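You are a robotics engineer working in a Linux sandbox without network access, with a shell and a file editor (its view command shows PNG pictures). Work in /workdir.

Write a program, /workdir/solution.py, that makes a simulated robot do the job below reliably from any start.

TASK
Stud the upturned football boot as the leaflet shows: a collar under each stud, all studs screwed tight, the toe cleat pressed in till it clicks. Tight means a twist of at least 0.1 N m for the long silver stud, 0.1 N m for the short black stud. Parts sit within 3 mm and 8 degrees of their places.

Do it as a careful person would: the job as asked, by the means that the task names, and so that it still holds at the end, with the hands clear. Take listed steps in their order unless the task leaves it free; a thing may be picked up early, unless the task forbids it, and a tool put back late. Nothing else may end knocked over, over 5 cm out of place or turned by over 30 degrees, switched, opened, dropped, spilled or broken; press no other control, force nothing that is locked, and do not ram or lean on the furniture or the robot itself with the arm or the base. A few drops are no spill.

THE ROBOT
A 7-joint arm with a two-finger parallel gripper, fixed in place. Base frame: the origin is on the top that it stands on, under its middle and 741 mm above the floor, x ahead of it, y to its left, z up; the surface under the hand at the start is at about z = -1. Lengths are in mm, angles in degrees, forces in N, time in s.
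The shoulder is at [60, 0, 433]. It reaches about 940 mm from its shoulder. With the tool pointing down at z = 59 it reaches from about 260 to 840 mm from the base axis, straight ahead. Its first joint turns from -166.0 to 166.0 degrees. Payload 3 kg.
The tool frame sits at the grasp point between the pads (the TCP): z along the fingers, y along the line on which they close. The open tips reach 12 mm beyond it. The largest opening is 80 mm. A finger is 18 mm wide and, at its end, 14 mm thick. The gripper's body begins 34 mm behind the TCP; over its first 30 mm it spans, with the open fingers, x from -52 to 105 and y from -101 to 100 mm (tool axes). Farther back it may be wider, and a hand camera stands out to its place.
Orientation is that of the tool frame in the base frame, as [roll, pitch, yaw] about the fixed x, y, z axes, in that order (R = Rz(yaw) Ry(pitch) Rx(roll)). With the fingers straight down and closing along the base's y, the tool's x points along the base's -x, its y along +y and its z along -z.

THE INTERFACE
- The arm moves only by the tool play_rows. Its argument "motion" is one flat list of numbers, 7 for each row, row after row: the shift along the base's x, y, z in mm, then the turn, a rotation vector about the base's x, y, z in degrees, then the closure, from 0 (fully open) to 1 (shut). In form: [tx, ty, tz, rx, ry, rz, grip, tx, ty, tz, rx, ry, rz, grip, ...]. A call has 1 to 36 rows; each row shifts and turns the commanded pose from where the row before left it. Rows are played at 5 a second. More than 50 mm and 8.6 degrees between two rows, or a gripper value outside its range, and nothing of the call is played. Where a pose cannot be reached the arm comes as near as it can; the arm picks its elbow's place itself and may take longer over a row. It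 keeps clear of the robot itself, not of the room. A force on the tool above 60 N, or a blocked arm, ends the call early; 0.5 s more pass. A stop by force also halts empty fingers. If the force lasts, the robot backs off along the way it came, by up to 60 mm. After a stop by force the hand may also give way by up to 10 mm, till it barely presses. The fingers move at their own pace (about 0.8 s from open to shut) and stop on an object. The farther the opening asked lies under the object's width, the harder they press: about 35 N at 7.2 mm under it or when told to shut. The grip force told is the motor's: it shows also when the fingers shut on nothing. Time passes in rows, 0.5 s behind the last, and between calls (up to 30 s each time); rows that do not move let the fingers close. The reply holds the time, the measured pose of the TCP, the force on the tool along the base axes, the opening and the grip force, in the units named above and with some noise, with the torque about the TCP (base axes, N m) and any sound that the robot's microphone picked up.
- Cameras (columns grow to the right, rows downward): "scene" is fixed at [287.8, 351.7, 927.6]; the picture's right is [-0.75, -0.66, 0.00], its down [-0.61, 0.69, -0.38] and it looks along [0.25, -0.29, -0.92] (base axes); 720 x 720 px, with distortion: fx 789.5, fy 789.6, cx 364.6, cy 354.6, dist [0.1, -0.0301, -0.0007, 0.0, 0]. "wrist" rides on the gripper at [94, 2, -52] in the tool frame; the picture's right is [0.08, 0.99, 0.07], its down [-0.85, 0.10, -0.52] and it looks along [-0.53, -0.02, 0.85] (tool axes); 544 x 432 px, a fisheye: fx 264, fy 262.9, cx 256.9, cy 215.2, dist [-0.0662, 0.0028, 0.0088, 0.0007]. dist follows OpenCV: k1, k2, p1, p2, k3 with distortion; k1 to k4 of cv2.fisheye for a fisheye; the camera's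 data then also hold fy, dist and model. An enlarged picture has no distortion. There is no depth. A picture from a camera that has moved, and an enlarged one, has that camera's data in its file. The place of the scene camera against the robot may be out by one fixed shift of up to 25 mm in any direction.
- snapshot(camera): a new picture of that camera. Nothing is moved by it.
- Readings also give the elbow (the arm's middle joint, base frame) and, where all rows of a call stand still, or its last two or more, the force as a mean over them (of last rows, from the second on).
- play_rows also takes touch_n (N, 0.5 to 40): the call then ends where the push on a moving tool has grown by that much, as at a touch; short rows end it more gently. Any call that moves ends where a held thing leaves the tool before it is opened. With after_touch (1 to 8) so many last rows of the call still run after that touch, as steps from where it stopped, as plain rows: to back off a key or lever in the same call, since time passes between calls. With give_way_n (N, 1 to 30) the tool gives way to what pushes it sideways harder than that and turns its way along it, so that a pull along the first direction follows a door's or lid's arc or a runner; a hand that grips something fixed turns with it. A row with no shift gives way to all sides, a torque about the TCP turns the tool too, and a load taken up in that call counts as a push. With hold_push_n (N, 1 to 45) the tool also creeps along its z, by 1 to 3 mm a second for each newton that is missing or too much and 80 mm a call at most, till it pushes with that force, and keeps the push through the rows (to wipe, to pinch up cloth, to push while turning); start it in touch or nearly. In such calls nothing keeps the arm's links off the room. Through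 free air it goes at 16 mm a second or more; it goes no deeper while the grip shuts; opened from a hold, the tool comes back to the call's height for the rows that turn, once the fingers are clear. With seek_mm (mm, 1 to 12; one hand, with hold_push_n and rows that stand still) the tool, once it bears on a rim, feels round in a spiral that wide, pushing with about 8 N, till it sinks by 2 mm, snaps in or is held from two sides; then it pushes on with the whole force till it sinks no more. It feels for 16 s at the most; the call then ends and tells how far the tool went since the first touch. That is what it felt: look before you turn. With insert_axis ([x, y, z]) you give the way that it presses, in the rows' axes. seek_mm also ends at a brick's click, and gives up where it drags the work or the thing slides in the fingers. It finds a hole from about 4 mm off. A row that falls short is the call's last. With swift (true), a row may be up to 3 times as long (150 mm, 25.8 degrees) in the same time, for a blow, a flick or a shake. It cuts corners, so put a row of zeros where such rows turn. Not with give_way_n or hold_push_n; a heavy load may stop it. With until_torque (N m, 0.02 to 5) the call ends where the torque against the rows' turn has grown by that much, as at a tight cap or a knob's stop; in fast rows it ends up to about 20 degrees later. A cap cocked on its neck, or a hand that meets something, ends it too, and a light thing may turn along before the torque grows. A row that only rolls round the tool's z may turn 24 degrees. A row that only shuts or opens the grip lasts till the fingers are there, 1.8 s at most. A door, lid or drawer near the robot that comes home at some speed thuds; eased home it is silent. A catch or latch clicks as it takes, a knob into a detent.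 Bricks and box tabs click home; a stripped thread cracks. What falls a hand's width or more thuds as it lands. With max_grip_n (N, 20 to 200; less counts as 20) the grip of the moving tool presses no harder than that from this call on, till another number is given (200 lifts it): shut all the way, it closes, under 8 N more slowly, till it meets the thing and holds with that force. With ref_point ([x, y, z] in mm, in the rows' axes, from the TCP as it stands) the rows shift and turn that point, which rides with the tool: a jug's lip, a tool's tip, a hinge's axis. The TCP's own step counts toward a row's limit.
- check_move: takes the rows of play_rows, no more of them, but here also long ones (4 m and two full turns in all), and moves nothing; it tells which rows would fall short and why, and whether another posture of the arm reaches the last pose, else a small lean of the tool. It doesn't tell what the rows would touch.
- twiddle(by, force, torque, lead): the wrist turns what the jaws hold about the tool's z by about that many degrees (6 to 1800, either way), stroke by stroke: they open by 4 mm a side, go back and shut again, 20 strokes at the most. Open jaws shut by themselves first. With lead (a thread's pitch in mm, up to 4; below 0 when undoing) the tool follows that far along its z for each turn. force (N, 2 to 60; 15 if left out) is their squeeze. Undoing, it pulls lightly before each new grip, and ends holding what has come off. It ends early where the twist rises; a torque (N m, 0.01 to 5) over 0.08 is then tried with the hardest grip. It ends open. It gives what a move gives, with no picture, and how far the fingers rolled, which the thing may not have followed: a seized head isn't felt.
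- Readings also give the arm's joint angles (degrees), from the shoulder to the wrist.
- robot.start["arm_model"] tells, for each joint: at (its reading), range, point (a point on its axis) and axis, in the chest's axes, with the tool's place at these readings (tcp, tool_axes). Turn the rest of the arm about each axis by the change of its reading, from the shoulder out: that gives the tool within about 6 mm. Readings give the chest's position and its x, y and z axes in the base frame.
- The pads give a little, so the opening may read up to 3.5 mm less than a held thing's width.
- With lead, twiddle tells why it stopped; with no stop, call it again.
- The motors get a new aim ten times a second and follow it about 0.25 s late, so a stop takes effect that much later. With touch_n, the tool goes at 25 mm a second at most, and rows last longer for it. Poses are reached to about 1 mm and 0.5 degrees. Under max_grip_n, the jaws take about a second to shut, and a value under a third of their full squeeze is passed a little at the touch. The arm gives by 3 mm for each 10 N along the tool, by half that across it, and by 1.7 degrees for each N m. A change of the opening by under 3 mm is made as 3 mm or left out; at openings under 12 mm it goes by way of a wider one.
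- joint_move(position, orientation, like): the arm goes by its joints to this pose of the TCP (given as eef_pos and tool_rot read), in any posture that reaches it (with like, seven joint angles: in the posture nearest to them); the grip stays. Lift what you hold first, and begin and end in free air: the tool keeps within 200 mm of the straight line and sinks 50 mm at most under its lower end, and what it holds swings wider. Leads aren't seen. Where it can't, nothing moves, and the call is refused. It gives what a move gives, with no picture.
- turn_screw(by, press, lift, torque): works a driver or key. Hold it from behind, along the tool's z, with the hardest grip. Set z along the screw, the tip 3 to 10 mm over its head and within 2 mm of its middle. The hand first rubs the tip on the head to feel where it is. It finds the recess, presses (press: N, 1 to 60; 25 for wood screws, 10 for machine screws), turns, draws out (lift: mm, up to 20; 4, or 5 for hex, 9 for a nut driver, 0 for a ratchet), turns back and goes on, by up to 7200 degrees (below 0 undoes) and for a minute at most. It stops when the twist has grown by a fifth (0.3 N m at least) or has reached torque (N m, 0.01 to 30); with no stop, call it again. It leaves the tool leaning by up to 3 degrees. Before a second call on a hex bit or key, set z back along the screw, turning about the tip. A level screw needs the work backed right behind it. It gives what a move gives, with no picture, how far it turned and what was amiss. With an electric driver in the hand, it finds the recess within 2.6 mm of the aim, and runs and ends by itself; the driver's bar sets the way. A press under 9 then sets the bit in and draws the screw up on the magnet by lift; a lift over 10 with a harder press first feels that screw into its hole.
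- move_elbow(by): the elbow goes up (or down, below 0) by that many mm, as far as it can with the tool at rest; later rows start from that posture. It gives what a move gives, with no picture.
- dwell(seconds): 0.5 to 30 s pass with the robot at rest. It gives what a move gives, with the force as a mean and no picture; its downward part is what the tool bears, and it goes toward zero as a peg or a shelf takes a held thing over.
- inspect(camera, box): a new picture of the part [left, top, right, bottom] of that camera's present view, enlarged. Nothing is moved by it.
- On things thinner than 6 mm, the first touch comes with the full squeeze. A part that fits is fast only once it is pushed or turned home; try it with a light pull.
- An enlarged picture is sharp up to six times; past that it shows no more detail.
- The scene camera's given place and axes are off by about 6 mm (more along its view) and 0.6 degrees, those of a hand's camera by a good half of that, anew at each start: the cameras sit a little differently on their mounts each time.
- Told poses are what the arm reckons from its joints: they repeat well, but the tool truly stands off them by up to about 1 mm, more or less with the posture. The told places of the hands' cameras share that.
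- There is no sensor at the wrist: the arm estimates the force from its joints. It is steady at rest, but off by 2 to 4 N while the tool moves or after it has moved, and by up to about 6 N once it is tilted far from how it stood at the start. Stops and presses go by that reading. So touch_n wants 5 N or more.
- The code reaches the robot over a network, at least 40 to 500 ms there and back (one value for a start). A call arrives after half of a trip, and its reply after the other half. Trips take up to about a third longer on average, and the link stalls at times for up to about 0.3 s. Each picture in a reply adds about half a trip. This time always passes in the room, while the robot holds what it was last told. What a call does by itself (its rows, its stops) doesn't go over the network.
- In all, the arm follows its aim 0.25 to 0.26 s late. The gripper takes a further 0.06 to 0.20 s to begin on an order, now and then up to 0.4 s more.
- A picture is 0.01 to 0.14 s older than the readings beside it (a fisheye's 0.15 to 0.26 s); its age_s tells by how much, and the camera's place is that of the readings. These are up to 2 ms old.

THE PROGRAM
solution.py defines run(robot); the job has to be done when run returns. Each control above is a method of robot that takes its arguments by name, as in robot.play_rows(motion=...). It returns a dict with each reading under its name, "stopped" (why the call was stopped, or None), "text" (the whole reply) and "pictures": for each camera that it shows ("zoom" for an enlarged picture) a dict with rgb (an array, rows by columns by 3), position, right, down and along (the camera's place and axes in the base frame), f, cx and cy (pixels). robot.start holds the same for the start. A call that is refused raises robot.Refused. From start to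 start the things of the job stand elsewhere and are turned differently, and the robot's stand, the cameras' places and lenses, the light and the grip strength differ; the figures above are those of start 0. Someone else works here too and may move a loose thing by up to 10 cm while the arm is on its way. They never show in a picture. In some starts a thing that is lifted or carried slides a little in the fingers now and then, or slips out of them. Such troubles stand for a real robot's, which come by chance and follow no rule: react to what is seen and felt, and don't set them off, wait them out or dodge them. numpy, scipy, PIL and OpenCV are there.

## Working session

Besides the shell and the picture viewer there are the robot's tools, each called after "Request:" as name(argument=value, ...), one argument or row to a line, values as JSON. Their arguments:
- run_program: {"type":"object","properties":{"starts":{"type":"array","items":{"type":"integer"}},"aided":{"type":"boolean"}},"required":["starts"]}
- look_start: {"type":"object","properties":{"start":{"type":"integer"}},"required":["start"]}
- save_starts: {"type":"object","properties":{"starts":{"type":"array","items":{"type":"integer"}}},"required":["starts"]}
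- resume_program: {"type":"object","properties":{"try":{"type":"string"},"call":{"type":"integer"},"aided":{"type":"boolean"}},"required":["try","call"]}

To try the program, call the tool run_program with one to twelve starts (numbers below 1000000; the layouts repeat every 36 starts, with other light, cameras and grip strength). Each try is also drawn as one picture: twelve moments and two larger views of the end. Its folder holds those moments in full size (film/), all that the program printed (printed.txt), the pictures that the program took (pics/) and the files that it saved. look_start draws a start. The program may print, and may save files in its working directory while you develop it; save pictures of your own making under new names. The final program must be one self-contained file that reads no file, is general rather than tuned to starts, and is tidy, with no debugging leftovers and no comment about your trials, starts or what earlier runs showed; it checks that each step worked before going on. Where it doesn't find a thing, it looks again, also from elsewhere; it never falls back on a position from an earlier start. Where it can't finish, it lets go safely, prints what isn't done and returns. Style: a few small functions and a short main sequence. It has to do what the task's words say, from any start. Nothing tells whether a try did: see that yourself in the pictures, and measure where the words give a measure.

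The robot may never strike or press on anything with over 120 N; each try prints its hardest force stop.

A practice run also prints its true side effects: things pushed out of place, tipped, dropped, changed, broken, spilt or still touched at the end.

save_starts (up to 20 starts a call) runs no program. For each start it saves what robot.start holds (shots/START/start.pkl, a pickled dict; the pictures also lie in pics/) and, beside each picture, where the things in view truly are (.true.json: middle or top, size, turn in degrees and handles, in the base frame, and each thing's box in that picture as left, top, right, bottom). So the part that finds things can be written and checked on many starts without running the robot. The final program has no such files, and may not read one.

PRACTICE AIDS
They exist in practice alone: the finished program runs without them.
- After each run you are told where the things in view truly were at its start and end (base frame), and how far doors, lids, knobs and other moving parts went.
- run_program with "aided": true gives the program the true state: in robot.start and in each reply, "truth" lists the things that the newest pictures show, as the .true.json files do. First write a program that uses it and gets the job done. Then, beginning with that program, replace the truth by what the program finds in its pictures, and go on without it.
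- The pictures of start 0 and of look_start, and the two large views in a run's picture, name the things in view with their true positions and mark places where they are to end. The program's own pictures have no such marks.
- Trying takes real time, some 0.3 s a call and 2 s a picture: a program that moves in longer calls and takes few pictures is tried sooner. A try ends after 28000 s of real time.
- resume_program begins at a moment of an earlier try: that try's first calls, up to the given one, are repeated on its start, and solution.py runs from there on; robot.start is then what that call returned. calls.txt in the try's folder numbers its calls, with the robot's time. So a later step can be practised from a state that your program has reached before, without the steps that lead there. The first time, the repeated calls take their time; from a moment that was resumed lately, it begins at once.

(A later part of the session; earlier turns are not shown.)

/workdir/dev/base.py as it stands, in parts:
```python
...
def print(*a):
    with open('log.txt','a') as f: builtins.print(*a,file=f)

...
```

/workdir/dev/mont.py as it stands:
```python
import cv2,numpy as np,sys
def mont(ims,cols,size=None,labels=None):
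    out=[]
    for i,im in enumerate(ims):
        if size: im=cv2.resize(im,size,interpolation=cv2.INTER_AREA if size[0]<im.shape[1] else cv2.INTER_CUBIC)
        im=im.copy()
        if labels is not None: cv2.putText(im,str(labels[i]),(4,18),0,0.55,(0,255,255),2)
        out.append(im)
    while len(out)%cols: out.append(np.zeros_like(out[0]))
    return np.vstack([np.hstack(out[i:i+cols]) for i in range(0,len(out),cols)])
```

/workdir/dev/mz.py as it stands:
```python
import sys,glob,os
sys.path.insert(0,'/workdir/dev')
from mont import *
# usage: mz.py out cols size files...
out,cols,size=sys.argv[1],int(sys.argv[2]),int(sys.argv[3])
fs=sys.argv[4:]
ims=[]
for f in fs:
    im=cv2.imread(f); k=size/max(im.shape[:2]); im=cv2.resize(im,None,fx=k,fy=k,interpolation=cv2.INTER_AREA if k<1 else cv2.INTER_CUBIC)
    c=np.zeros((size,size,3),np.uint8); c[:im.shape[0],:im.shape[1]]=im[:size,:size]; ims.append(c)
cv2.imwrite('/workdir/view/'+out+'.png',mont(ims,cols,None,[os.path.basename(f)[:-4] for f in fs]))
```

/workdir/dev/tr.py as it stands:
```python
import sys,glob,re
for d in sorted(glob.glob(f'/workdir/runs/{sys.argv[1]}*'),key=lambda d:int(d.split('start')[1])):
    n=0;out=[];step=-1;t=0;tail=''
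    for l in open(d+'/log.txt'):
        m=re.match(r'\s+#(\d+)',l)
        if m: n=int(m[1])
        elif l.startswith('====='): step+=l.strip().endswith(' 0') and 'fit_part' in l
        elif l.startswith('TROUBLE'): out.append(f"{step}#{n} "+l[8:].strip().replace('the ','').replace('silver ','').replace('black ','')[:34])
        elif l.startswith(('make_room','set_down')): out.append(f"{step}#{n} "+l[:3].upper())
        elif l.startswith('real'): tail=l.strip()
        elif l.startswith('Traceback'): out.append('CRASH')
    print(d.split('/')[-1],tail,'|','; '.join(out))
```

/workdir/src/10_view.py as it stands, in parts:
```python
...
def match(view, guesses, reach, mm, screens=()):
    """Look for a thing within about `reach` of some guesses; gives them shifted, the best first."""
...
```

Request:
run_program(
  starts=[0,10,13,14,15,16,18,19,23,24,25,7],
)

```text
start 0: the program ran to its end; ended at 1750 s after 543 calls; force stops 1, the hardest at 60 N; side effects: none; picture: runs/030_start0/film.png
truly, at the start (base frame, mm): blue stud collar middle [757.0, 194.0, 14.0], turned 177.0 degrees; blue stud collar middle [691.0, 240.0, 14.0], turned 78.0 degrees; orange stud collar middle [676.0, 78.0, 3.0], turned 18.0 degrees; orange stud collar middle [710.0, 191.0, 14.0], turned -79.0 degrees; orange stud collar middle [740.0, 348.0, 3.0], turned -144.0 degrees; orange stud collar middle [633.0, 64.0, 14.0], turned -32.0 degrees; long silver stud middle [356.0, -55.0, 28.0], turned -57.0 degrees; long silver stud middle [388.0, -85.0, 28.0], turned -166.0 degrees; short black stud middle [386.0, -24.0, 26.0], turned -116.0 degrees; short black stud middle [417.0, -53.0, 26.0], turned -133.0 degrees; short black stud middle [325.0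, -25.0, 26.0], turned 106.0 degrees; short black stud middle [355.0, 6.0, 26.0], turned 47.0 degrees; white toe cleat middle [583.0, 299.0, 24.0], turned 47.0 degrees; football boot stand middle [505.0, 102.0, 66.0], turned -133.0 degrees; studding board middle [505.0, 102.0, 11.0], turned -133.0 degrees; studding leaflet middle [691.0, -96.0, 132.0], turned -133.0 degrees
truly, at the end (base frame, mm): blue stud collar middle [527.0, 195.0, 119.0], turned 174.0 degrees; blue stud collar middle [554.0, 169.0, 119.0], turned 69.0 degrees; orange stud collar middle [447.0, 121.0, 119.0], turned 25.0 degrees; orange stud collar middle [485.0, 85.0, 119.0], turned -99.0 degrees; orange stud collar middle [450.0, 53.0, 119.0], turned -131.0 degrees; orange stud collar middle [413.0, 89.0, 119.0], turned -44.0 degrees; long silver stud middle [527.0, 195.0, 127.0], turned -12.0 degrees; long silver stud middle [554.0, 169.0, 127.0], turned -89.0 degrees; short black stud middle [447.0, 121.0, 125.0], turned 150.0 degrees; short black stud middle [485.0, 85.0, 125.0], turned -49.0 degrees; short black stud middle [451.0, 53.0, 125.0], turned 147.0 degrees; short black stud middle [413.0, 89.0, 125.0], turned 108.0 degrees; white toe cleat middle [406.0, 48.0, 116.0], turned -133.0 degrees; football boot stand middle [482.0, 121.0, 66.0], turned -134.0 degrees; studding board middle [506.0, 102.0, 11.0], turned -134.0 degrees; studding leaflet middle [691.0, -96.0, 132.0], turned -133.0 degrees

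start 10: the program ran to its end; ended at 2191 s after 806 calls; force stops 0; side effects: none; picture: runs/030_start10/film.png
truly, at the start (base frame, mm): blue stud collar middle [701.0, 249.0, 10.0], turned -109.0 degrees; blue stud collar middle [569.0, 73.0, 10.0], turned -80.0 degrees; orange stud collar middle [614.0, 272.0, 10.0], turned -122.0 degrees; orange stud collar middle [675.0, 270.0, 10.0], turned -148.0 degrees; orange stud collar middle [633.0, 362.0, 10.0], turned -38.0 degrees; orange stud collar middle [657.0, 144.0, 10.0], turned 127.0 degrees; long silver stud middle [333.0, -26.0, 24.0], turned 25.0 degrees; long silver stud middle [332.0, 37.0, 24.0], turned -62.0 degrees; short black stud middle [364.0, 6.0, 22.0], turned -86.0 degrees; short black stud middle [396.0, -26.0, 22.0], turned -60.0 degrees; short black stud middle [301.0, 5.0, 22.0], turned -87.0 degrees; short black stud middle [365.0, -58.0, 22.0], turned 103.0 degrees; white toe cleat middle [574.0, 339.0, 21.0], turned -132.0 degrees; studding leaflet middle [715.0, -13.0, 127.0], turned -135.0 degrees; football boot stand middle [490.0, 135.0, 64.0], turned -134.0 degrees; orange buffing cloth middle [280.0, -260.0, 10.0], its own corners [[258.0, -210.0, -5.0], [176.0, -204.0, 6.0], [375.0, -307.0, -4.0], [393.0, -228.0, -5.0]], 30% lying open
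truly, at the end (base frame, mm): blue stud collar middle [536.0, 209.0, 119.0], turned -118.0 degrees; blue stud collar middle [508.0, 236.0, 119.0], turned -81.0 degrees; orange stud collar middle [465.0, 121.0, 119.0], turned -125.0 degrees; orange stud collar middle [425.0, 158.0, 119.0], turned -146.0 degrees; orange stud collar middle [390.0, 125.0, 119.0], turned -39.0 degrees; orange stud collar middle [430.0, 88.0, 119.0], turned 128.0 degrees; long silver stud middle [508.0, 236.0, 128.0], turned 35.0 degrees; long silver stud middle [536.0, 209.0, 128.0], turned -9.0 degrees; short black stud middle [389.0, 125.0, 126.0], turned -88.0 degrees; short black stud middle [465.0, 121.0, 126.0], turned -25.0 degrees; short black stud middle [425.0, 159.0, 126.0], turned -24.0 degrees; short black stud middle [429.0, 88.0, 126.0], turned 94.0 degrees; white toe cleat middle [470.0, 191.0, 128.0], turned 31.0 degrees; football boot stand middle [461.0, 159.0, 64.0], turned -133.0 degrees; studding board middle [490.0, 135.0, 7.0], turned -134.0 degrees; studding leaflet middle [715.0, -13.0, 127.0], turned -135.0 degrees
Not fitted: 1 x cleat (the cleat does not go in).

start 13: the program ran to its end; ended at 2171 s after 686 calls; force stops 1, the hardest at 60 N; side effects: none; picture: runs/030_start13/film.png
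truly, at the start (base frame, mm): blue stud collar middle [775.0, 249.0, -4.0], turned 133.0 degrees; blue stud collar middle [619.0, 224.0, 8.0], turned 167.0 degrees; orange stud collar middle [656.0, 53.0, -4.0], turned 22.0 degrees; orange stud collar middle [735.0, 191.0, 8.0], turned -147.0 degrees; orange stud collar middle [645.0, 278.0, 8.0], turned -160.0 degrees; orange stud collar middle [692.0, 190.0, 8.0], turned 180.0 degrees; long silver stud middle [380.0, -63.0, 21.0], turned -128.0 degrees; long silver stud middle [413.0, -35.0, 21.0], turned 60.0 degrees; short black stud middle [384.0, -2.0, 19.0], turned 116.0 degrees; short black stud middle [352.0, -31.0, 19.0], turned -106.0 degrees; short black stud middle [323.0, 1.0, 19.0], turned -90.0 degrees; short black stud middle [355.0, 30.0, 19.0], turned 74.0 degrees; white toe cleat middle [610.0, 304.0, 18.0], turned 41.0 degrees; orange buffing cloth middle [276.0, -265.0, 8.0], its own corners [[258.0, -213.0, -7.0], [176.0, -202.0, 4.0], [367.0, -319.0, -7.0], [391.0, -241.0, -7.0]], 30% lying open; studding leaflet middle [706.0, -84.0, 125.0], turned -137.0 degrees; football boot stand middle [515.0, 113.0, 59.0], turned -139.0 degrees
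truly, at the end (base frame, mm): blue stud collar middle [544.0, 204.0, 113.0], turned -68.0 degrees; blue stud collar middle [570.0, 176.0, 113.0], turned 167.0 degrees; orange stud collar middle [422.0, 106.0, 113.0], turned 22.0 degrees; orange stud collar middle [459.0, 135.0, 113.0], turned -146.0 degrees; orange stud collar middle [494.0, 96.0, 113.0], turned -166.0 degrees; orange stud collar middle [458.0, 67.0, 113.0], turned -173.0 degrees; long silver stud middle [570.0, 176.0, 121.0], turned -68.0 degrees; long silver stud middle [545.0, 204.0, 121.0], turned 132.0 degrees; short black stud middle [457.0, 67.0, 119.0], turned 152.0 degrees; short black stud middle [494.0, 96.0, 119.0], turned -51.0 degrees; short black stud middle [459.0, 136.0, 119.0], turned -22.0 degrees; short black stud middle [422.0, 106.0, 119.0], turned 157.0 degrees; white toe cleat middle [412.0, 66.0, 110.0], turned 39.0 degrees; football boot stand middle [494.0, 133.0, 59.0], turned -138.0 degrees; studding board middle [515.0, 113.0, 5.0], turned -139.0 degrees; studding leaflet middle [706.0, -84.0, 125.0], turned -137.0 degrees

start 14: the program ran to its end; ended at 2062 s after 595 calls; force stops 0; side effects: none; picture: runs/030_start14/film.png
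truly, at the start (base frame, mm): blue stud collar middle [268.0, 291.0, 9.0], turned -141.0 degrees; blue stud collar middle [362.0, 465.0, -3.0], turned -30.0 degrees; orange stud collar middle [229.0, 428.0, 9.0], turned -80.0 degrees; orange stud collar middle [227.0, 340.0, 9.0], turned 114.0 degrees; orange stud collar middle [175.0, 279.0, -3.0], turned 16.0 degrees; orange stud collar middle [410.0, 461.0, -3.0], turned 16.0 degrees; long silver stud middle [640.0, 372.0, 22.0], turned -9.0 degrees; long silver stud middle [642.0, 286.0, 22.0], turned 134.0 degrees; short black stud middle [641.0, 329.0, 20.0], turned 131.0 degrees; short black stud middle [685.0, 287.0, 20.0], turned 60.0 degrees; short black stud middle [684.0, 330.0, 20.0], turned -103.0 degrees; short black stud middle [683.0, 374.0, 20.0], turned 1.0 degrees; white toe cleat middle [272.0, 240.0, 19.0], turned -179.0 degrees; football boot stand middle [467.0, 325.0, 60.0], turned 1.0 degrees
truly, at the end (base frame, mm): blue stud collar middle [384.0, 337.0, 114.0], turned -141.0 degrees; blue stud collar middle [386.0, 300.0, 114.0], turned -36.0 degrees; orange stud collar middle [495.0, 299.0, 114.0], turned -78.0 degrees; orange stud collar middle [492.0, 352.0, 114.0], turned 129.0 degrees; orange stud collar middle [539.0, 352.0, 114.0], turned -19.0 degrees; orange stud collar middle [542.0, 300.0, 114.0], turned 26.0 degrees; long silver stud middle [386.0, 299.0, 122.0], turned 22.0 degrees; long silver stud middle [384.0, 337.0, 122.0], turned 152.0 degrees; short black stud middle [492.0, 352.0, 120.0], turned 163.0 degrees; short black stud middle [539.0, 352.0, 120.0], turned 62.0 degrees; short black stud middle [495.0, 299.0, 120.0], turned -103.0 degrees; short black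 stud middle [542.0, 299.0, 120.0], turned 20.0 degrees; white toe cleat middle [575.0, 325.0, 111.0], turned -177.0 degrees; football boot stand middle [470.0, 323.0, 60.0], turned 3.0 degrees; studding board middle [468.0, 324.0, 6.0], turned 2.0 degrees; studding leaflet middle [460.0, 594.0, 126.0], turned 1.0 degrees

start 15: the program ran to its end; ended at 1958 s after 580 calls; force stops 0; side effects: none; picture: runs/030_start15/film.png
truly, at the start (base frame, mm): blue stud collar middle [782.0, 139.0, 9.0], turned 86.0 degrees; blue stud collar middle [711.0, 219.0, 9.0], turned -14.0 degrees; orange stud collar middle [771.0, 188.0, 9.0], turned 99.0 degrees; orange stud collar middle [666.0, 49.0, 9.0], turned 54.0 degrees; orange stud collar middle [784.0, 321.0, -3.0], turned 161.0 degrees; orange stud collar middle [726.0, 99.0, 9.0], turned -81.0 degrees; long silver stud middle [376.0, -74.0, 23.0], turned 165.0 degrees; long silver stud middle [380.0, -11.0, 23.0], turned -130.0 degrees; short black stud middle [410.0, -44.0, 21.0], turned -20.0 degrees; short black stud middle [440.0, -78.0, 21.0], turned -138.0 degrees; short black stud middle [346.0, -41.0, 21.0], turned 38.0 degrees; short black stud middle [407.0, -108.0, 21.0], turned 6.0 degrees; white toe cleat middle [641.0, 277.0, 19.0], turned 42.0 degrees; studding leaflet middle [709.0, -128.0, 126.0], turned -140.0 degrees; orange buffing cloth middle [310.0, -303.0, 8.0], its own corners [[291.0, -252.0, -6.0], [209.0, -241.0, 5.0], [402.0, -357.0, -6.0], [424.0, -278.0, -6.0]], 30% lying open; football boot stand middle [544.0, 77.0, 62.0], turned -138.0 degrees
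truly, at the end (base frame, mm): blue stud collar middle [575.0, 171.0, 118.0], turned 87.0 degrees; blue stud collar middle [602.0, 142.0, 118.0], turned -23.0 degrees; orange stud collar middle [488.0, 27.0, 118.0], turned 109.0 degrees; orange stud collar middle [450.0, 67.0, 118.0], turned 51.0 degrees; orange stud collar middle [488.0, 99.0, 118.0], turned 109.0 degrees; orange stud collar middle [525.0, 58.0, 118.0], turned -71.0 degrees; long silver stud middle [575.0, 171.0, 126.0], turned 153.0 degrees; long silver stud middle [602.0, 142.0, 126.0], turned -132.0 degrees; short black stud middle [450.0, 67.0, 124.0], turned -28.0 degrees; short black stud middle [525.0, 58.0, 124.0], turned -129.0 degrees; short black stud middle [488.0, 99.0, 124.0], turned 46.0 degrees; short black stud middle [487.0, 27.0, 124.0], turned 4.0 degrees; white toe cleat middle [441.0, 25.0, 116.0], turned 43.0 degrees; football boot stand middle [524.0, 97.0, 62.0], turned -137.0 degrees; studding board middle [544.0, 77.0, 6.0], turned -138.0 degrees; studding leaflet middle [709.0, -128.0, 126.0], turned -140.0 degrees

start 16: the program ran to its end; ended at 1935 s after 540 calls; force stops 0; side effects: none; picture: runs/030_start16/film.png
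truly, at the start (base frame, mm): blue stud collar middle [291.0, 398.0, -1.0], turned -152.0 degrees; blue stud collar middle [331.0, 216.0, 10.0], turned 15.0 degrees; orange stud collar middle [322.0, 323.0, 10.0], turned 82.0 degrees; orange stud collar middle [336.0, 283.0, 10.0], turned -47.0 degrees; orange stud collar middle [506.0, 328.0, 10.0], turned -160.0 degrees; orange stud collar middle [580.0, 321.0, 10.0], turned -16.0 degrees; long silver stud middle [722.0, 257.0, 23.0], turned 148.0 degrees; long silver stud middle [718.0, 214.0, 23.0], turned 120.0 degrees; short black stud middle [713.0, 171.0, 21.0], turned 107.0 degrees; short black stud middle [760.0, 210.0, 21.0], turned -26.0 degrees; short black stud middle [756.0, 167.0, 21.0], turned -6.0 degrees; short black stud middle [765.0, 252.0, 21.0], turned 155.0 degrees; white toe cleat middle [343.0, 172.0, 20.0], turned 174.0 degrees; blue work t-shirt middle [78.0, 401.0, 38.0], its own corners (two of the hem, then the upper outer ends) [[76.0, 306.0, -2.0], [60.0, 413.0, -4.0], [198.0, 308.0, 7.0], [11.0, 338.0, -4.0]], the middle of its top edge [120.0, 507.0, -1.0], 12% lying open
truly, at the end (base frame, mm): blue stud collar middle [459.0, 222.0, 114.0], turned -167.0 degrees; blue stud collar middle [463.0, 259.0, 114.0], turned 15.0 degrees; orange stud collar middle [566.0, 205.0, 114.0], turned 81.0 degrees; orange stud collar middle [572.0, 257.0, 114.0], turned -46.0 degrees; orange stud collar middle [612.0, 197.0, 114.0], turned -152.0 degrees; orange stud collar middle [618.0, 249.0, 114.0], turned -25.0 degrees; long silver stud middle [463.0, 259.0, 122.0], turned -180.0 degrees; long silver stud middle [459.0, 222.0, 122.0], turned 155.0 degrees; short black stud middle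 [571.0, 256.0, 120.0], turned 156.0 degrees; short black stud middle [566.0, 204.0, 120.0], turned 20.0 degrees; short black stud middle [617.0, 249.0, 120.0], turned 37.0 degrees; short black stud middle [612.0, 197.0, 120.0], turned -174.0 degrees; white toe cleat middle [648.0, 216.0, 112.0], turned 175.0 degrees; football boot stand middle [544.0, 232.0, 61.0], turned -6.0 degrees; studding board middle [546.0, 231.0, 7.0], turned -6.0 degrees; studding leaflet middle [628.0, 506.0, 127.0], turned -5.0 degrees

start 18: the program ran to its end; ended at 1816 s after 622 calls; force stops 0; side effects: none; picture: runs/030_start18/film.png
truly, at the start (base frame, mm): blue stud collar middle [761.0, -349.0, 10.0], turned 67.0 degrees; orange stud collar middle [645.0, -428.0, 10.0], turned 89.0 degrees; orange stud collar middle [740.0, -417.0, 10.0], turned -126.0 degrees; orange stud collar middle [810.0, -277.0, -2.0], turned 142.0 degrees; orange stud collar middle [650.0, -379.0, 10.0], turned 8.0 degrees; long silver stud middle [252.0, -316.0, 25.0], turned -79.0 degrees; long silver stud middle [299.0, -314.0, 25.0], turned -159.0 degrees; short black stud middle [297.0, -267.0, 23.0], turned 117.0 degrees; short black stud middle [301.0, -362.0, 23.0], turned -173.0 degrees; short black stud middle [250.0, -269.0, 23.0], turned 145.0 degrees; short black stud middle [253.0, -363.0, 23.0], turned -178.0 degrees; white toe cleat middle [702.0, -212.0, 21.0], turned -3.0 degrees; football boot stand middle [489.0, -307.0, 67.0], turned -178.0 degrees
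truly, at the end (base frame, mm): blue stud collar middle [579.0, -314.0, 125.0], turned 69.0 degrees; blue stud collar middle [578.0, -272.0, 125.0], turned 141.0 degrees; orange stud collar middle [458.0, -270.0, 125.0], turned 98.0 degrees; orange stud collar middle [406.0, -270.0, 125.0], turned -132.0 degrees; orange stud collar middle [409.0, -327.0, 125.0], turned 106.0 degrees; orange stud collar middle [461.0, -328.0, 125.0], turned 18.0 degrees; long silver stud middle [578.0, -272.0, 134.0], turned -88.0 degrees; long silver stud middle [579.0, -313.0, 134.0], turned 164.0 degrees; short black stud middle [406.0, -270.0, 132.0], turned 93.0 degrees; short black stud middle [409.0, -327.0, 132.0], turned 167.0 degrees; short black stud middle [458.0, -270.0, 132.0], turned 144.0 degrees; short black stud middle [461.0, -328.0, 132.0], turned -163.0 degrees; white toe cleat middle [371.0, -297.0, 123.0], turned 3.0 degrees; football boot stand middle [486.0, -297.0, 67.0], turned -177.0 degrees; studding board middle [489.0, -308.0, 7.0], turned -178.0 degrees; studding leaflet middle [535.0, -575.0, 126.0], turned -177.0 degrees

start 19: the program ran to its end; ended at 1870 s after 525 calls; force stops 0; side effects: none; picture: runs/030_start19/film.png
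truly, at the start (base frame, mm): blue stud collar middle [623.0, -196.0, 12.0], turned 48.0 degrees; blue stud collar middle [590.0, -381.0, 0.0], turned 75.0 degrees; orange stud collar middle [608.0, -243.0, 12.0], turned -104.0 degrees; orange stud collar middle [671.0, -251.0, 12.0], turned -53.0 degrees; orange stud collar middle [716.0, -182.0, 0.0], turned -127.0 degrees; orange stud collar middle [667.0, -337.0, 12.0], turned -108.0 degrees; long silver stud middle [177.0, -276.0, 27.0], turned -30.0 degrees; long silver stud middle [229.0, -318.0, 27.0], turned 47.0 degrees; short black stud middle [223.0, -271.0, 25.0], turned -154.0 degrees; short black stud middle [218.0, -224.0, 25.0], turned -109.0 degrees; short black stud middle [171.0, -229.0, 25.0], turned -170.0 degrees; short black stud middle [182.0, -323.0, 25.0], turned -174.0 degrees; white toe cleat middle [617.0, -139.0, 23.0], turned 6.0 degrees; football boot stand middle [412.0, -250.0, 68.0], turned -174.0 degrees
truly, at the end (base frame, mm): blue stud collar middle [505.0, -258.0, 127.0], turned 40.0 degrees; blue stud collar middle [500.0, -218.0, 127.0], turned 72.0 degrees; orange stud collar middle [388.0, -280.0, 127.0], turned -99.0 degrees; orange stud collar middle [382.0, -223.0, 127.0], turned -56.0 degrees; orange stud collar middle [336.0, -282.0, 127.0], turned -122.0 degrees; orange stud collar middle [331.0, -225.0, 127.0], turned -123.0 degrees; long silver stud middle [505.0, -258.0, 135.0], turned -16.0 degrees; long silver stud middle [501.0, -217.0, 135.0], turned 64.0 degrees; short black stud middle [336.0, -282.0, 133.0], turned -137.0 degrees; short black stud middle [330.0, -225.0, 133.0], turned -76.0 degrees; short black stud middle [382.0, -223.0, 133.0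], turned -158.0 degrees; short black stud middle [388.0, -280.0, 133.0], turned -148.0 degrees; white toe cleat middle [296.0, -255.0, 124.0], turned 7.0 degrees; football boot stand middle [411.0, -247.0, 68.0], turned -174.0 degrees; studding board middle [412.0, -250.0, 9.0], turned -174.0 degrees; studding leaflet middle [442.0, -518.0, 128.0], turned -174.0 degrees

start 23: the program ran to its end; ended at 2880 s after 837 calls; force stops 0; side effects: none; picture: runs/030_start23/film.png
truly, at the start (base frame, mm): blue stud collar middle [710.0, 377.0, 9.0], turned 14.0 degrees; blue stud collar middle [482.0, 115.0, 9.0], turned -162.0 degrees; orange stud collar middle [705.0, 308.0, -2.0], turned -146.0 degrees; orange stud collar middle [726.0, 423.0, -2.0], turned 68.0 degrees; orange stud collar middle [697.0, 517.0, -2.0], turned 23.0 degrees; orange stud collar middle [565.0, 217.0, 9.0], turned -104.0 degrees; long silver stud middle [364.0, 123.0, 23.0], turned -93.0 degrees; long silver stud middle [331.0, 150.0, 23.0], turned 142.0 degrees; short black stud middle [398.0, 95.0, 21.0], turned 84.0 degrees; short black stud middle [337.0, 89.0, 21.0], turned 23.0 degrees; short black stud middle [303.0, 117.0, 21.0], turned -23.0 degrees; short black stud middle [370.0, 61.0, 21.0], turned 19.0 degrees; white toe cleat middle [540.0, 463.0, 20.0], turned 51.0 degrees; football boot stand middle [476.0, 258.0, 62.0], turned -129.0 degrees; studding board middle [476.0, 258.0, 7.0], turned -129.0 degrees; studding leaflet middle [625.0, 31.0, 127.0], turned -128.0 degrees
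truly, at the end (base frame, mm): blue stud collar middle [508.0, 336.0, 116.0], turned 20.0 degrees; blue stud collar middle [539.0, 315.0, 116.0], turned -164.0 degrees; orange stud collar middle [454.0, 183.0, 116.0], turned -151.0 degrees; orange stud collar middle [483.0, 220.0, 116.0], turned 61.0 degrees; orange stud collar middle [410.0, 213.0, 116.0], turned -72.0 degrees; orange stud collar middle [440.0, 250.0, 116.0], turned -101.0 degrees; long silver stud middle [508.0, 336.0, 123.0], turned -51.0 degrees; long silver stud middle [539.0, 315.0, 123.0], turned 160.0 degrees; short black stud middle [439.0, 250.0, 122.0], turned 112.0 degrees; short black stud middle [454.0, 182.0, 122.0], turned 56.0 degrees; short black stud middle [410.0, 213.0, 122.0], turned 169.0 degrees; short black stud middle [483.0, 220.0, 122.0], turned 58.0 degrees; white toe cleat middle [410.0, 171.0, 113.0], turned -125.0 degrees; football boot stand middle [474.0, 255.0, 62.0], turned -125.0 degrees; studding board middle [476.0, 258.0, 7.0], turned -129.0 degrees; studding leaflet middle [625.0, 31.0, 127.0], turned -128.0 degrees

start 24: the program ran to its end; ended at 1947 s after 553 calls; force stops 0; side effects: none; picture: runs/030_start24/film.png
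truly, at the start (base frame, mm): blue stud collar middle [786.0, 208.0, 13.0], turned -179.0 degrees; blue stud collar middle [698.0, 96.0, 13.0], turned -87.0 degrees; orange stud collar middle [780.0, 148.0, 2.0], turned 151.0 degrees; orange stud collar middle [711.0, 228.0, 13.0], turned -74.0 degrees; orange stud collar middle [703.0, 314.0, 13.0], turned 54.0 degrees; orange stud collar middle [735.0, 202.0, 13.0], turned 28.0 degrees; long silver stud middle [383.0, 32.0, 26.0], turned 55.0 degrees; long silver stud middle [440.0, -32.0, 26.0], turned -102.0 degrees; short black stud middle [412.0, 0.0, 25.0], turned 160.0 degrees; short black stud middle [408.0, -60.0, 25.0], turned 15.0 degrees; short black stud middle [351.0, 4.0, 25.0], turned -138.0 degrees; short black stud middle [380.0, -28.0, 25.0], turned -63.0 degrees; white toe cleat middle [633.0, 303.0, 23.0], turned 40.0 degrees; football boot stand middle [540.0, 115.0, 64.0], turned -138.0 degrees; studding board middle [540.0, 115.0, 10.0], turned -138.0 degrees
truly, at the end (base frame, mm): blue stud collar middle [616.0, 155.0, 117.0], turned -178.0 degrees; blue stud collar middle [590.0, 183.0, 117.0], turned -86.0 degrees; orange stud collar middle [470.0, 86.0, 117.0], turned 152.0 degrees; orange stud collar middle [541.0, 76.0, 117.0], turned -75.0 degrees; orange stud collar middle [506.0, 115.0, 117.0], turned 53.0 degrees; orange stud collar middle [505.0, 48.0, 117.0], turned 26.0 degrees; long silver stud middle [590.0, 183.0, 125.0], turned -4.0 degrees; long silver stud middle [615.0, 155.0, 125.0], turned -144.0 degrees; short black stud middle [506.0, 115.0, 123.0], turned 104.0 degrees; short black stud middle [504.0, 48.0, 123.0], turned -15.0 degrees; short black stud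 middle [470.0, 86.0, 123.0], turned 178.0 degrees; short black stud middle [541.0, 77.0, 123.0], turned -93.0 degrees; white toe cleat middle [460.0, 46.0, 114.0], turned 41.0 degrees; football boot stand middle [541.0, 113.0, 64.0], turned -138.0 degrees; studding board middle [541.0, 114.0, 10.0], turned -138.0 degrees; studding leaflet middle [651.0, -152.0, 131.0], turned -138.0 degrees

start 25: the program ran to its end; ended at 1926 s after 587 calls; force stops 0; side effects: none; picture: runs/030_start25/film.png
truly, at the start (base frame, mm): blue stud collar middle [762.0, -273.0, 11.0], turned 53.0 degrees; blue stud collar middle [692.0, -183.0, 11.0], turned 49.0 degrees; orange stud collar middle [596.0, -280.0, 11.0], turned 91.0 degrees; orange stud collar middle [741.0, -139.0, 11.0], turned -74.0 degrees; orange stud collar middle [783.0, -103.0, 11.0], turned -114.0 degrees; orange stud collar middle [643.0, -305.0, 5.0], turned -176.0 degrees; long silver stud middle [322.0, -249.0, 26.0], turned 124.0 degrees; long silver stud middle [274.0, -255.0, 26.0], turned 160.0 degrees; short black stud middle [316.0, -202.0, 24.0], turned 36.0 degrees; short black stud middle [268.0, -208.0, 24.0], turned 14.0 degrees; short black stud middle [263.0, -160.0, 24.0], turned -96.0 degrees; short black stud middle [310.0, -154.0, 24.0], turned -47.0 degrees; white toe cleat middle [714.0, -64.0, 22.0], turned 7.0 degrees; football boot stand middle [507.0, -178.0, 68.0], turned -173.0 degrees; studding board middle [507.0, -178.0, 7.0], turned -173.0 degrees
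truly, at the end (base frame, mm): blue stud collar middle [593.0, -118.0, 127.0], turned 52.0 degrees; blue stud collar middle [599.0, -160.0, 127.0], turned 42.0 degrees; orange stud collar middle [428.0, -188.0, 127.0], turned 85.0 degrees; orange stud collar middle [480.0, -184.0, 127.0], turned -82.0 degrees; orange stud collar middle [472.0, -125.0, 127.0], turned -127.0 degrees; orange stud collar middle [419.0, -129.0, 127.0], turned -179.0 degrees; long silver stud middle [593.0, -118.0, 136.0], turned -149.0 degrees; long silver stud middle [598.0, -159.0, 136.0], turned -106.0 degrees; short black stud middle [472.0, -126.0, 134.0], turned 116.0 degrees; short black stud middle [479.0, -184.0, 134.0], turned 94.0 degrees; short black stud middle [427.0, -187.0, 134.0], turned -9.0 degrees; short black stud middle [420.0, -129.0, 134.0], turned 41.0 degrees; white toe cleat middle [386.0, -160.0, 124.0], turned 7.0 degrees; football boot stand middle [502.0, -150.0, 68.0], turned -173.0 degrees; studding board middle [507.0, -179.0, 7.0], turned -173.0 degrees; studding leaflet middle [539.0, -453.0, 127.0], turned -174.0 degrees

start 7: the program ran to its end; ended at 1281 s after 455 calls; force stops 0; side effects: stud stand was pushed out of place; picture: runs/030_start7/film.png
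truly, at the start (base frame, mm): blue stud collar middle [288.0, 522.0, 12.0], turned -147.0 degrees; blue stud collar middle [407.0, 246.0, 12.0], turned -119.0 degrees; orange stud collar middle [370.0, 391.0, 12.0], turned -8.0 degrees; orange stud collar middle [405.0, 556.0, 12.0], turned 118.0 degrees; orange stud collar middle [237.0, 638.0, -1.0], turned 44.0 degrees; orange stud collar middle [432.0, 444.0, -1.0], turned -111.0 degrees; long silver stud middle [314.0, -20.0, 16.0], turned -82.0 degrees; long silver stud middle [270.0, 63.0, 31.0], turned 119.0 degrees; short black stud middle [311.0, 47.0, 31.0], turned -132.0 degrees; short black stud middle [343.0, 60.0, 31.0], turned -88.0 degrees; short black stud middle [263.0, -12.0, 16.0], turned 135.0 degrees; short black stud middle [335.0, 15.0, 31.0], turned -123.0 degrees; white toe cleat middle [181.0, 500.0, 24.0], turned 90.0 degrees
truly, at the end (base frame, mm): blue stud collar middle [237.0, 378.0, 133.0], turned -154.0 degrees; blue stud collar middle [194.0, 377.0, 133.0], turned -96.0 degrees; orange stud collar middle [249.0, 200.0, 133.0], turned -54.0 degrees; orange stud collar middle [190.0, 251.0, 133.0], turned 115.0 degrees; orange stud collar middle [251.0, 254.0, 133.0], turned 39.0 degrees; orange stud collar middle [225.0, 162.0, 133.0], turned -133.0 degrees; long silver stud middle [194.0, 377.0, 142.0], turned 17.0 degrees; long silver stud middle [237.0, 378.0, 142.0], turned 18.0 degrees; short black stud middle [311.0, 47.0, 31.0], turned -132.0 degrees; short black stud middle [343.0, 60.0, 31.0], turned -88.0 degrees; short black stud middle [263.0, -12.0, 16.0], turned 135.0 degrees; short black stud middle [335.0, 14.0, 31.0], turned -123.0 degrees; white toe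 cleat middle [181.0, 500.0, 24.0], turned 90.0 degrees; football boot stand middle [218.0, 280.0, 71.0], turned -88.0 degrees; studding board middle [276.0, 275.0, 9.0], turned -89.0 degrees; studding leaflet middle [546.0, 279.0, 127.0], turned -89.0 degrees
Not fitted: 1 x orange collar, 4 x black stud, 1 x cleat (a pose is out of reach).
```

```bash
cd /workdir; python3 dev/tr.py 030 | cut -c1-200; grep -n "hardest" runs/030_start{0,13}/log.txt | awk -F: '!s[$1]++' | cut -c1-260
```

```text
030_start0 real 2794.05 cpu 150.95 | 4#183 orange collar is not where it was; 6#233 MAK; 10#409 stud and its place are not seen wh
030_start7 real 1962.99 cpu 263.46 | 1#89 MAK; 2#136 SET; 3#192 MAK; 3#206 SET; 7#335 MAK; 7#362 SET; 7#389 SET; 7#397 a pose is out of reach; 7#403 a pose is out of reach; 7#409 a pose is out of reac
030_start10 real 3444.45 cpu 210.43 | 1#81 blue collar is not where it was; 1#85 MAK; 2#127 MAK; 12#567 cleat does not go in; 12#580 cleat and its place are not seen w; 12#603 cleat does not go in; 12
030_start13 real 3477.89 cpu 397.67 | 0#90 hand is stopped on its way; 0#115 hand is stopped on its way; 1#160 SET; 1#181 SET; 7#392 MAK
030_start14 real 3323.79 cpu 166.35 | 7#298 MAK; 12#539 MAK
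030_start15 real 3271.86 cpu 182.90 | 7#297 MAK
030_start16 real 3221.90 cpu 192.19 | 
030_start18 real 3004.10 cpu 249.93 | 1#90 MAK; 1#112 hand is stopped on its way; 6#299 MAK; 8#383 stud and its place are not seen wh
030_start19 real 2952.61 cpu 219.54 | 7#269 orange collar is not where it was
030_start23 real 4199.90 cpu 488.96 | 6#292 MAK; 7#358 MAK; 7#372 MAK; 7#392 MAK; 8#440 stud is not where it was; 9#517 stud and its place are not seen wh; 11#620 MAK; 11#620 there is no room to take 
030_start24 real 3225.36 cpu 151.69 | 
030_start25 real 3114.46 cpu 189.41 | 7#279 MAK; 7#301 SET
runs/030_start0/log.txt:467:  #365 play19 {'touch_n': 6} t 1116.10 [452.6,51.9,144.5] [179.6,20.7,-88.0] F [0.0,-3.6,5.0] Tz 0.07 o 12.60 q [-43,22,44,154,25,13,-118] stops so far: 1, the hardest at 60 N stopped in row 6: the force on the tool passed its limit
runs/030_start13/log.txt:128:  #115 play12  t 497.80 [620.6,223.9,113.0] [-179.7,-40.4,-168.8] F [3.4,-1.3,4.9] Tz -0.41 o 28.90 q [18,63,3,66,3,91,8] stops so far: 1, the hardest at 60 N stopped in row 9: the force on the tool passed its limit at 60 N (the re
```

```bash
cd /workdir && awk '/===== fit_part cleat/{p=1} p' runs/030_start10/log.txt | grep -v "^  #\|^relocate" | cut -c1-200 | head -60; python3 dev/mz.py a 6 240 $(ls runs/030_start10/f0[5-8]*.png | tail -24)
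```

```text
===== fit_part cleat [112.20, -4, 0] 0
plan <cleat [570.3  335.77  20.08] yaw -42.5 tilt 0.0 s 0.9728 sc 0.97> heading 91.76 pitch 45.00 slant 45.00 room 17.00
seen <cleat [573.55 339.07  20.08] yaw -42.5 tilt 0.0 s 0.9728 sc 0.99> [-212.91  -48.01  -94.5 ]
placing -90.00 44.80 0.48
gauge <cleat [476.91 185.67 125.94] yaw 135.8 tilt 20.0 s 0.9728 sc 0.70> in hand [-7.46  0.62 13.52] was [-9.54 -0.03 13.8 ] slant 24.74 44.80
sight <holes [383.53  82.57 115.9 ] yaw -43.5 tilt 0.0 s 0.9728 sc 0.98> [0.06 0.13 0.  ] slid 0.13 0.57
offer cleat 0 before [-0.11 -0.29 11.39] after [-0.18 -0.22 11.39] sunk -3.61
offer cleat 0.80 before [ 1.14 -0.2  11.39] after [ 1.02 -0.29 11.39] sunk -3.61
offer cleat -0.80 before [-0.49 -0.09 11.6 ] after [-0.54 -0.04 11.6 ] sunk -3.82
TROUBLE the cleat does not go in
===== fit_part cleat [112.20, -4, 0] 1
placing 90.00 24.74 0.60
gauge <cleat [474.06 186.24 124.22] yaw -43.8 tilt 4.0 s 0.9728 sc 0.70> in hand [-11.18   1.46  15.21] was [-7.46  0.62 13.52] slant 20.61 24.74
sight <holes [382.98  83.13 115.9 ] yaw -43.5 tilt 0.0 s 0.9728 sc 0.98> [-0.23 -0.69  0.  ] slid 1.22 0.66
TROUBLE the cleat and its place are not seen where they should be
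===== fit_part cleat [112.20, -4, 0] 2
placing -90.00 20.61 1.89
gauge <cleat [475.28 183.21 124.2 ] yaw 135.1 tilt 3.9 s 0.9728 sc 0.85> in hand [-11.64   0.63  15.4 ] was [-11.18   1.46  15.21] slant 24.29 20.61
sight <holes [383.93  82.37 115.9 ] yaw -43.5 tilt 0.0 s 0.9728 sc 0.98> [-0.45  0.18  0.  ] slid 0.46 0.78
offer cleat 0 before [ 0.02 -0.34 10.67] after [0.1  0.02 7.77] sunk 0.01
offer cleat 0.80 before [ 0.83 -0.29  9.76] after [ 0.66 -0.29  7.67] sunk 0.11
offer cleat -0.80 before [-0.68 -0.04 10.07] after [-1.18 -0.24  7.97] sunk -0.19
TROUBLE the cleat does not go in
===== fit_part cleat [112.20, -4, 0] 3
placing 90.00 24.29 2.08
gauge <cleat [476.96 182.78 123.74] yaw -44.4 tilt 1.1 s 0.9728 sc 0.68> in hand [-10.17   1.39  15.98] was [-11.64   0.63  15.4 ] slant 24.12 24.29
sight <holes [383.09  82.83 115.9 ] yaw -43.5 tilt 0.0 s 0.9728 sc 0.98> [ 0.16 -0.69  0.  ] slid 0.17 0.67
offer cleat 0 before [ 0.31 -0.06  9.95] after [-0.41  0.81  7.95] sunk -0.17
offer cleat 0.80 before [0.93 0.23 9.06] after [0.78 0.4  7.86] sunk -0.07
offer cleat -0.80 before [-0.85  0.08  9.36] after [-0.92  0.01  7.86] sunk -0.07
TROUBLE the cleat does not go in
===== fit_part cleat [112.20, -4, 0] 4
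placing -90.00 24.12 3.38
gauge <cleat [476.79 181.9  123.76] yaw 135.1 tilt 1.2 s 0.9728 sc 0.84> in hand [-11.7    0.43  15.31] was [-10.17   1.39  15.98] slant 24.39 24.12
sight <holes [383.88  82.54 115.9 ] yaw -43.5 tilt 0.0 s 0.9728 sc 0.98> [-0.84 -0.18  0.  ] slid 0.17 0.82
offer cleat 0 before [0.13 0.02 9.5 ] after [ 0.06 -0.05  7.6 ] sunk 0.18
offer cleat 0.80 before [ 0.77 -0.09 10.03] after [ 0.98 -0.28  7.23] sunk 0.55
offer cleat -0.80 before [-1.03 -0.09  9.24] after [-1.28 -0.09  7.83] sunk -0.05
TROUBLE the cleat does not go in
===== fit_part cleat [112.20, -4, 0] 5
placing 90.00 24.39 3.59
gauge <cleat [476.86 182.68 123.74] yaw -44.6 tilt 1.1 s 0.9728 sc 0.69> in hand [-10.27   1.26  15.82] was [-11.7    0.43  15.31] slant 24.95 24.39
sight <holes [382.89  82.91 115.9 ] yaw -43.5 tilt 0.0 s 0.9728 sc 0.98> [-0.23 -0.98  0.  ] slid 0.21 0.67
offer cleat 0 before [-0.07 -0.22 10.63] after [-0.14 -0.15  7.83] sunk -0.05
offer cleat 0.80 before [ 0.71  0.37 10.31] after [0.47 0.28 7.81] sunk -0.03
offer cleat -0.80 before [-0.71  0.23 10.01] after [-0.95  0.17  7.61] sunk 0.17
TROUBLE the cleat does not go in
===== fit_part cleat [112.20, -4, 0] 6
placing -90.00 24.95 4.89
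gauge <cleat [476.47 182.7  124.08] yaw 134.9 tilt 3.1 s 0.9728 sc 0.78> in hand [-11.06   0.29  14.82] was [-10.27   1.26  15.82] slant 22.15 24.95
sight <holes [383.71  82.73 115.9 ] yaw -43.4 tilt 0.0 s 0.9728 sc 0.98> [-0.68 -0.18  0.  ] slid 0.19 0.77
offer cleat 0 before [-0.29  0.06 10.4 ] after [-0.1  -0.58  8.6 ] sunk -0.82
offer cleat 0.80 before [0.84 0.18 9.6 ] after [0.84 0.32 8.2 ] sunk -0.42
offer cleat -0.80 before [-0.78  0.28  9.7 ] after [-0.78  0.28  8.5 ] sunk -0.72
TROUBLE the cleat does not go in
===== fit_part cleat [112.20, -4, 0] 7
placing 90.00 22.15 5.05
gauge <cleat [477.16 182.6  123.94] yaw -44.9 tilt 2.0 s 0.9728 sc 0.66> in hand [-9.88  1.28 15.8 ] was [-11.06   0.29  14.82] slant 24.05 22.15
sight <holes [383.22  82.84 115.9 ] yaw -43.5 tilt 0.0 s 0.9728 sc 0.98> [-0.23 -0.72  0.  ] slid 0.15 0.66
offer cleat 0 before [0.31 0.2  9.24] after [-0.26 -0.24  7.74] sunk 0.04
```

View /workdir/view/a.png

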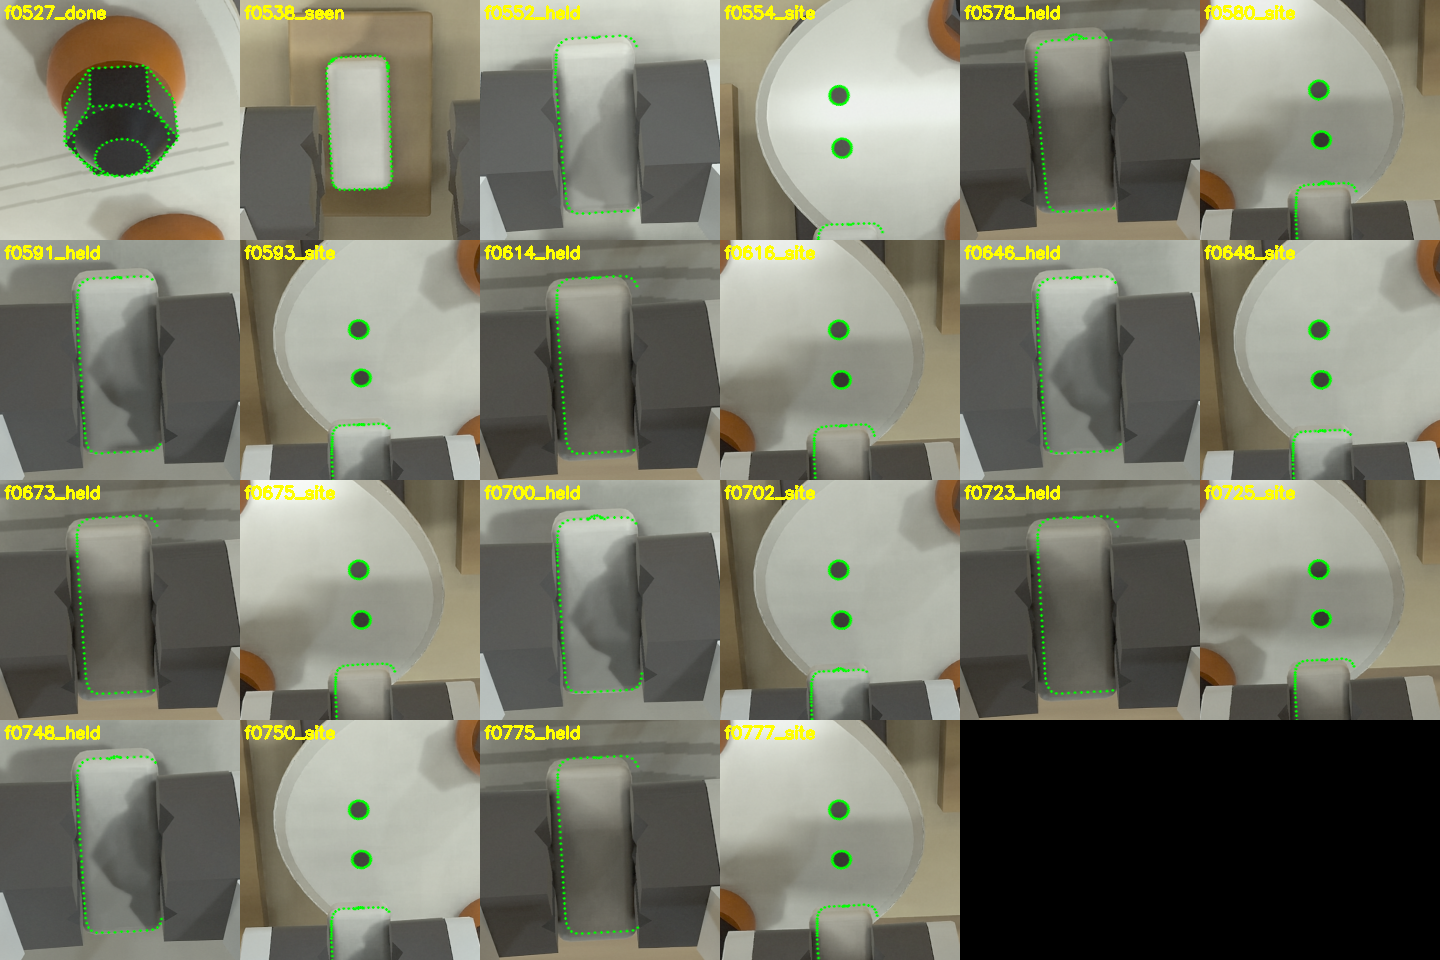

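```bash
cd /workdir/dev && cat > g1.py <<'EOF'
import glob,re,numpy as np,sys
for d in sorted(glob.glob('/workdir/runs/02[89]_*')+glob.glob('/workdir/runs/03*_*')):
    first=True;n=0;out=[]
    L=open(d+'/log.txt').read().split('\n')
    for i,l in enumerate(L):
        m=re.match(r'  #(\d+)',l)
        if m: n=m[1]
        if l.startswith('plan '): first=True
        if l.startswith('gauge'):
            m=re.match(r'gauge <(.*?) \[.*sc ([\d.-]+)> in hand \[(.*?)\] was \[(.*?)\] slant (\S+) (\S+)',l)
            a,b=(np.array(m[k].split(),float) for k in (3,4)); ds=float(m[5])-float(m[6])
            nxt=[x for x in L[i+1:i+40] if x.startswith(('=====','TROUBLE'))][0]
            if (m[1]=='cleat' and first) or (first and (np.linalg.norm(a-b)>2 or abs(ds)>7)): print(d[-11:],n,m[1][-6:],m[2],(a-b).round(1),'slant',m[6],round(ds,1),'BAD' if 'TROU' in nxt else '')
            first=False
EOF
python3 g1.py | sort -k3,3 -s
```

```text
028_start11 609 cleat 0.74 [-0.2  0.6  0.5] slant 5.00 -1.8 
028_start20 601 cleat 0.84 [-0.7  0.2  0.3] slant 24.60 0.1 
028_start22 615 cleat 0.82 [0.1 0.7 0.3] slant -10.00 -2.8 
028_start29 579 cleat 0.84 [ 0.3 -0.4 -0.1] slant 25.10 -2.6 
028_start31 596 cleat 0.52 [-0.4  0.1 -0.7] slant 44.90 6.1 
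028_start33 525 cleat 0.78 [ 0.3 -0.8 -0.3] slant -5.10 -2.1 
/029_start1 631 cleat 0.90 [0.1 0.6 0.4] slant 20.00 -1.3 
029_start12 612 cleat 0.78 [-0.3 -0.2  0.4] slant -0.00 -0.8 
029_start17 605 cleat 0.68 [1.7 0.2 0.6] slant 45.00 -11.0 BAD
/029_start2 508 cleat 0.83 [-0.4  0.3  0.4] slant 5.10 -1.9 
029_start21 566 cleat 0.94 [-0.1  0.1  0.5] slant 24.80 1.2 
/029_start3 602 cleat 0.70 [-0.3  0.1  0.4] slant -14.80 -2.8 
/029_start5 594 cleat 0.96 [-0.6  0.2  0.5] slant 24.80 -0.1 
/029_start6 514 cleat 0.87 [-0.2  0.1  0.1] slant 4.90 -2.2 
/029_start8 566 cleat 0.71 [-0.9  0.2  0.8] slant 4.80 -0.0 
/029_start9 529 cleat 0.82 [-0.2 -0.7  0.7] slant -10.10 -2.3 
/030_start0 521 cleat 0.87 [-0.4  0.2  0.3] slant 35.00 -1.3 
030_start10 552 cleat 0.70 [ 2.1  0.6 -0.3] slant 44.80 -20.1 BAD
030_start13 669 cleat 0.77 [-0.4  0.1  0.3] slant 25.20 -1.5 
030_start14 570 cleat 0.69 [-0.6 -0.9  2.4] slant -10.10 -1.9 
030_start15 557 cleat 0.74 [-0.7  0.1  0.1] slant 25.00 -2.3 
030_start16 521 cleat 0.80 [ 0.4 -0.2  0.4] slant -5.10 -1.6 
030_start18 577 cleat 0.67 [ 0.8 -0.   0.2] slant 25.00 -5.8 
030_start19 510 cleat 0.76 [ 0.6 -0.3 -0.2] slant 5.00 -3.1 
030_start23 777 cleat 0.81 [-3.3 -0.2 -1.5] slant -0.10 21.6 BAD
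030_start24 527 cleat 0.68 [-0.4 -0.3  0.8] slant -0.00 -1.3 
030_start25 571 cleat 0.82 [-0.2  0.3  0.2] slant 25.00 -0.6 
028_start17 149 collar 0.72 [-0.1 -0.1 -0.1] slant -9.70 7.7 
028_start29 72 collar 0.71 [-0.4  0.5 -1.1] slant -15.00 15.4 
/028_start7 633 collar 0.62 [1.8 0.2 2.2] slant -0.10 -1.2 
/029_start1 294 collar 0.80 [-0.1  0.1 -0.6] slant -9.80 8.6 
029_start21 238 collar 0.79 [-0.1  0.2 -0.6] slant -9.80 7.9 
/029_start4 279 collar 0.80 [-0.6  0.6 -0.2] slant -9.90 8.0 
/029_start6 228 collar 0.82 [ 0.5 -0.1 -0.2] slant -10.00 7.3 
030_start14 96 collar 0.73 [ 0.  -1.1 -1.1] slant -15.00 13.3 
030_start14 266 collar 0.73 [ 0.2 -0.6 -1. ] slant -10.20 8.8 
030_start15 283 collar 0.83 [-2.6  0.5 -0.1] slant 25.20 -0.8 
030_start18 80 collar 0.76 [ 0.1 -0.3 -0.6] slant -10.20 8.3 
030_start18 357 collar 0.78 [-0.9 -0.1 -0. ] slant -10.30 7.4 
030_start23 255 collar 0.78 [-0.5 -0.2 -0.1] slant -10.00 8.3 
/028_start3 649 k stud 0.43 [-2.7  1.   1.5] slant -24.03 -24.8 
028_start33 480 k stud 0.82 [-1.   0.6  2.3] slant 45.83 0.2 
/029_start1 454 k stud 0.45 [ 1.  -0.  -2.7] slant -9.80 -11.9 
029_start12 375 k stud 0.50 [3.9 0.  2.7] slant 39.90 4.4 
029_start21 467 k stud 0.63 [2.6 0.2 1.1] slant 35.10 5.4 
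/029_start5 325 k stud 0.60 [ 1.6 -0.2 -1.3] slant -10.00 0.8 
030_start13 609 k stud 0.42 [ 2.  -0.5 -1.3] slant -24.70 -4.9 
030_start23 677 k stud 0.33 [-2.9  0.1  3.5] slant 43.90 8.1 BAD
028_start22 231 r stud 0.67 [0.7 0.1 0.1] slant -20.20 -13.3 BAD
/028_start9 196 r stud 0.74 [ 1.8  0.1 -1.1] slant -15.10 -1.0 
/029_start2 116 r stud 0.61 [ 1.7 -0.1 -1.2] slant -25.30 -1.1 
/029_start5 157 r stud 0.70 [ 1.5  0.8 -1.1] slant 0.00 -0.4 
/029_start7 552 r stud 0.10 [-14.1   0.2   6.9] slant -25.13 -7.2 BAD
030_start13 232 r stud 0.66 [-0.1 -0.2  2.4] slant 5.00 0.4 
030_start23 201 r stud 0.58 [ 2.3 -0.5 -1.3] slant -15.00 -0.1 
```

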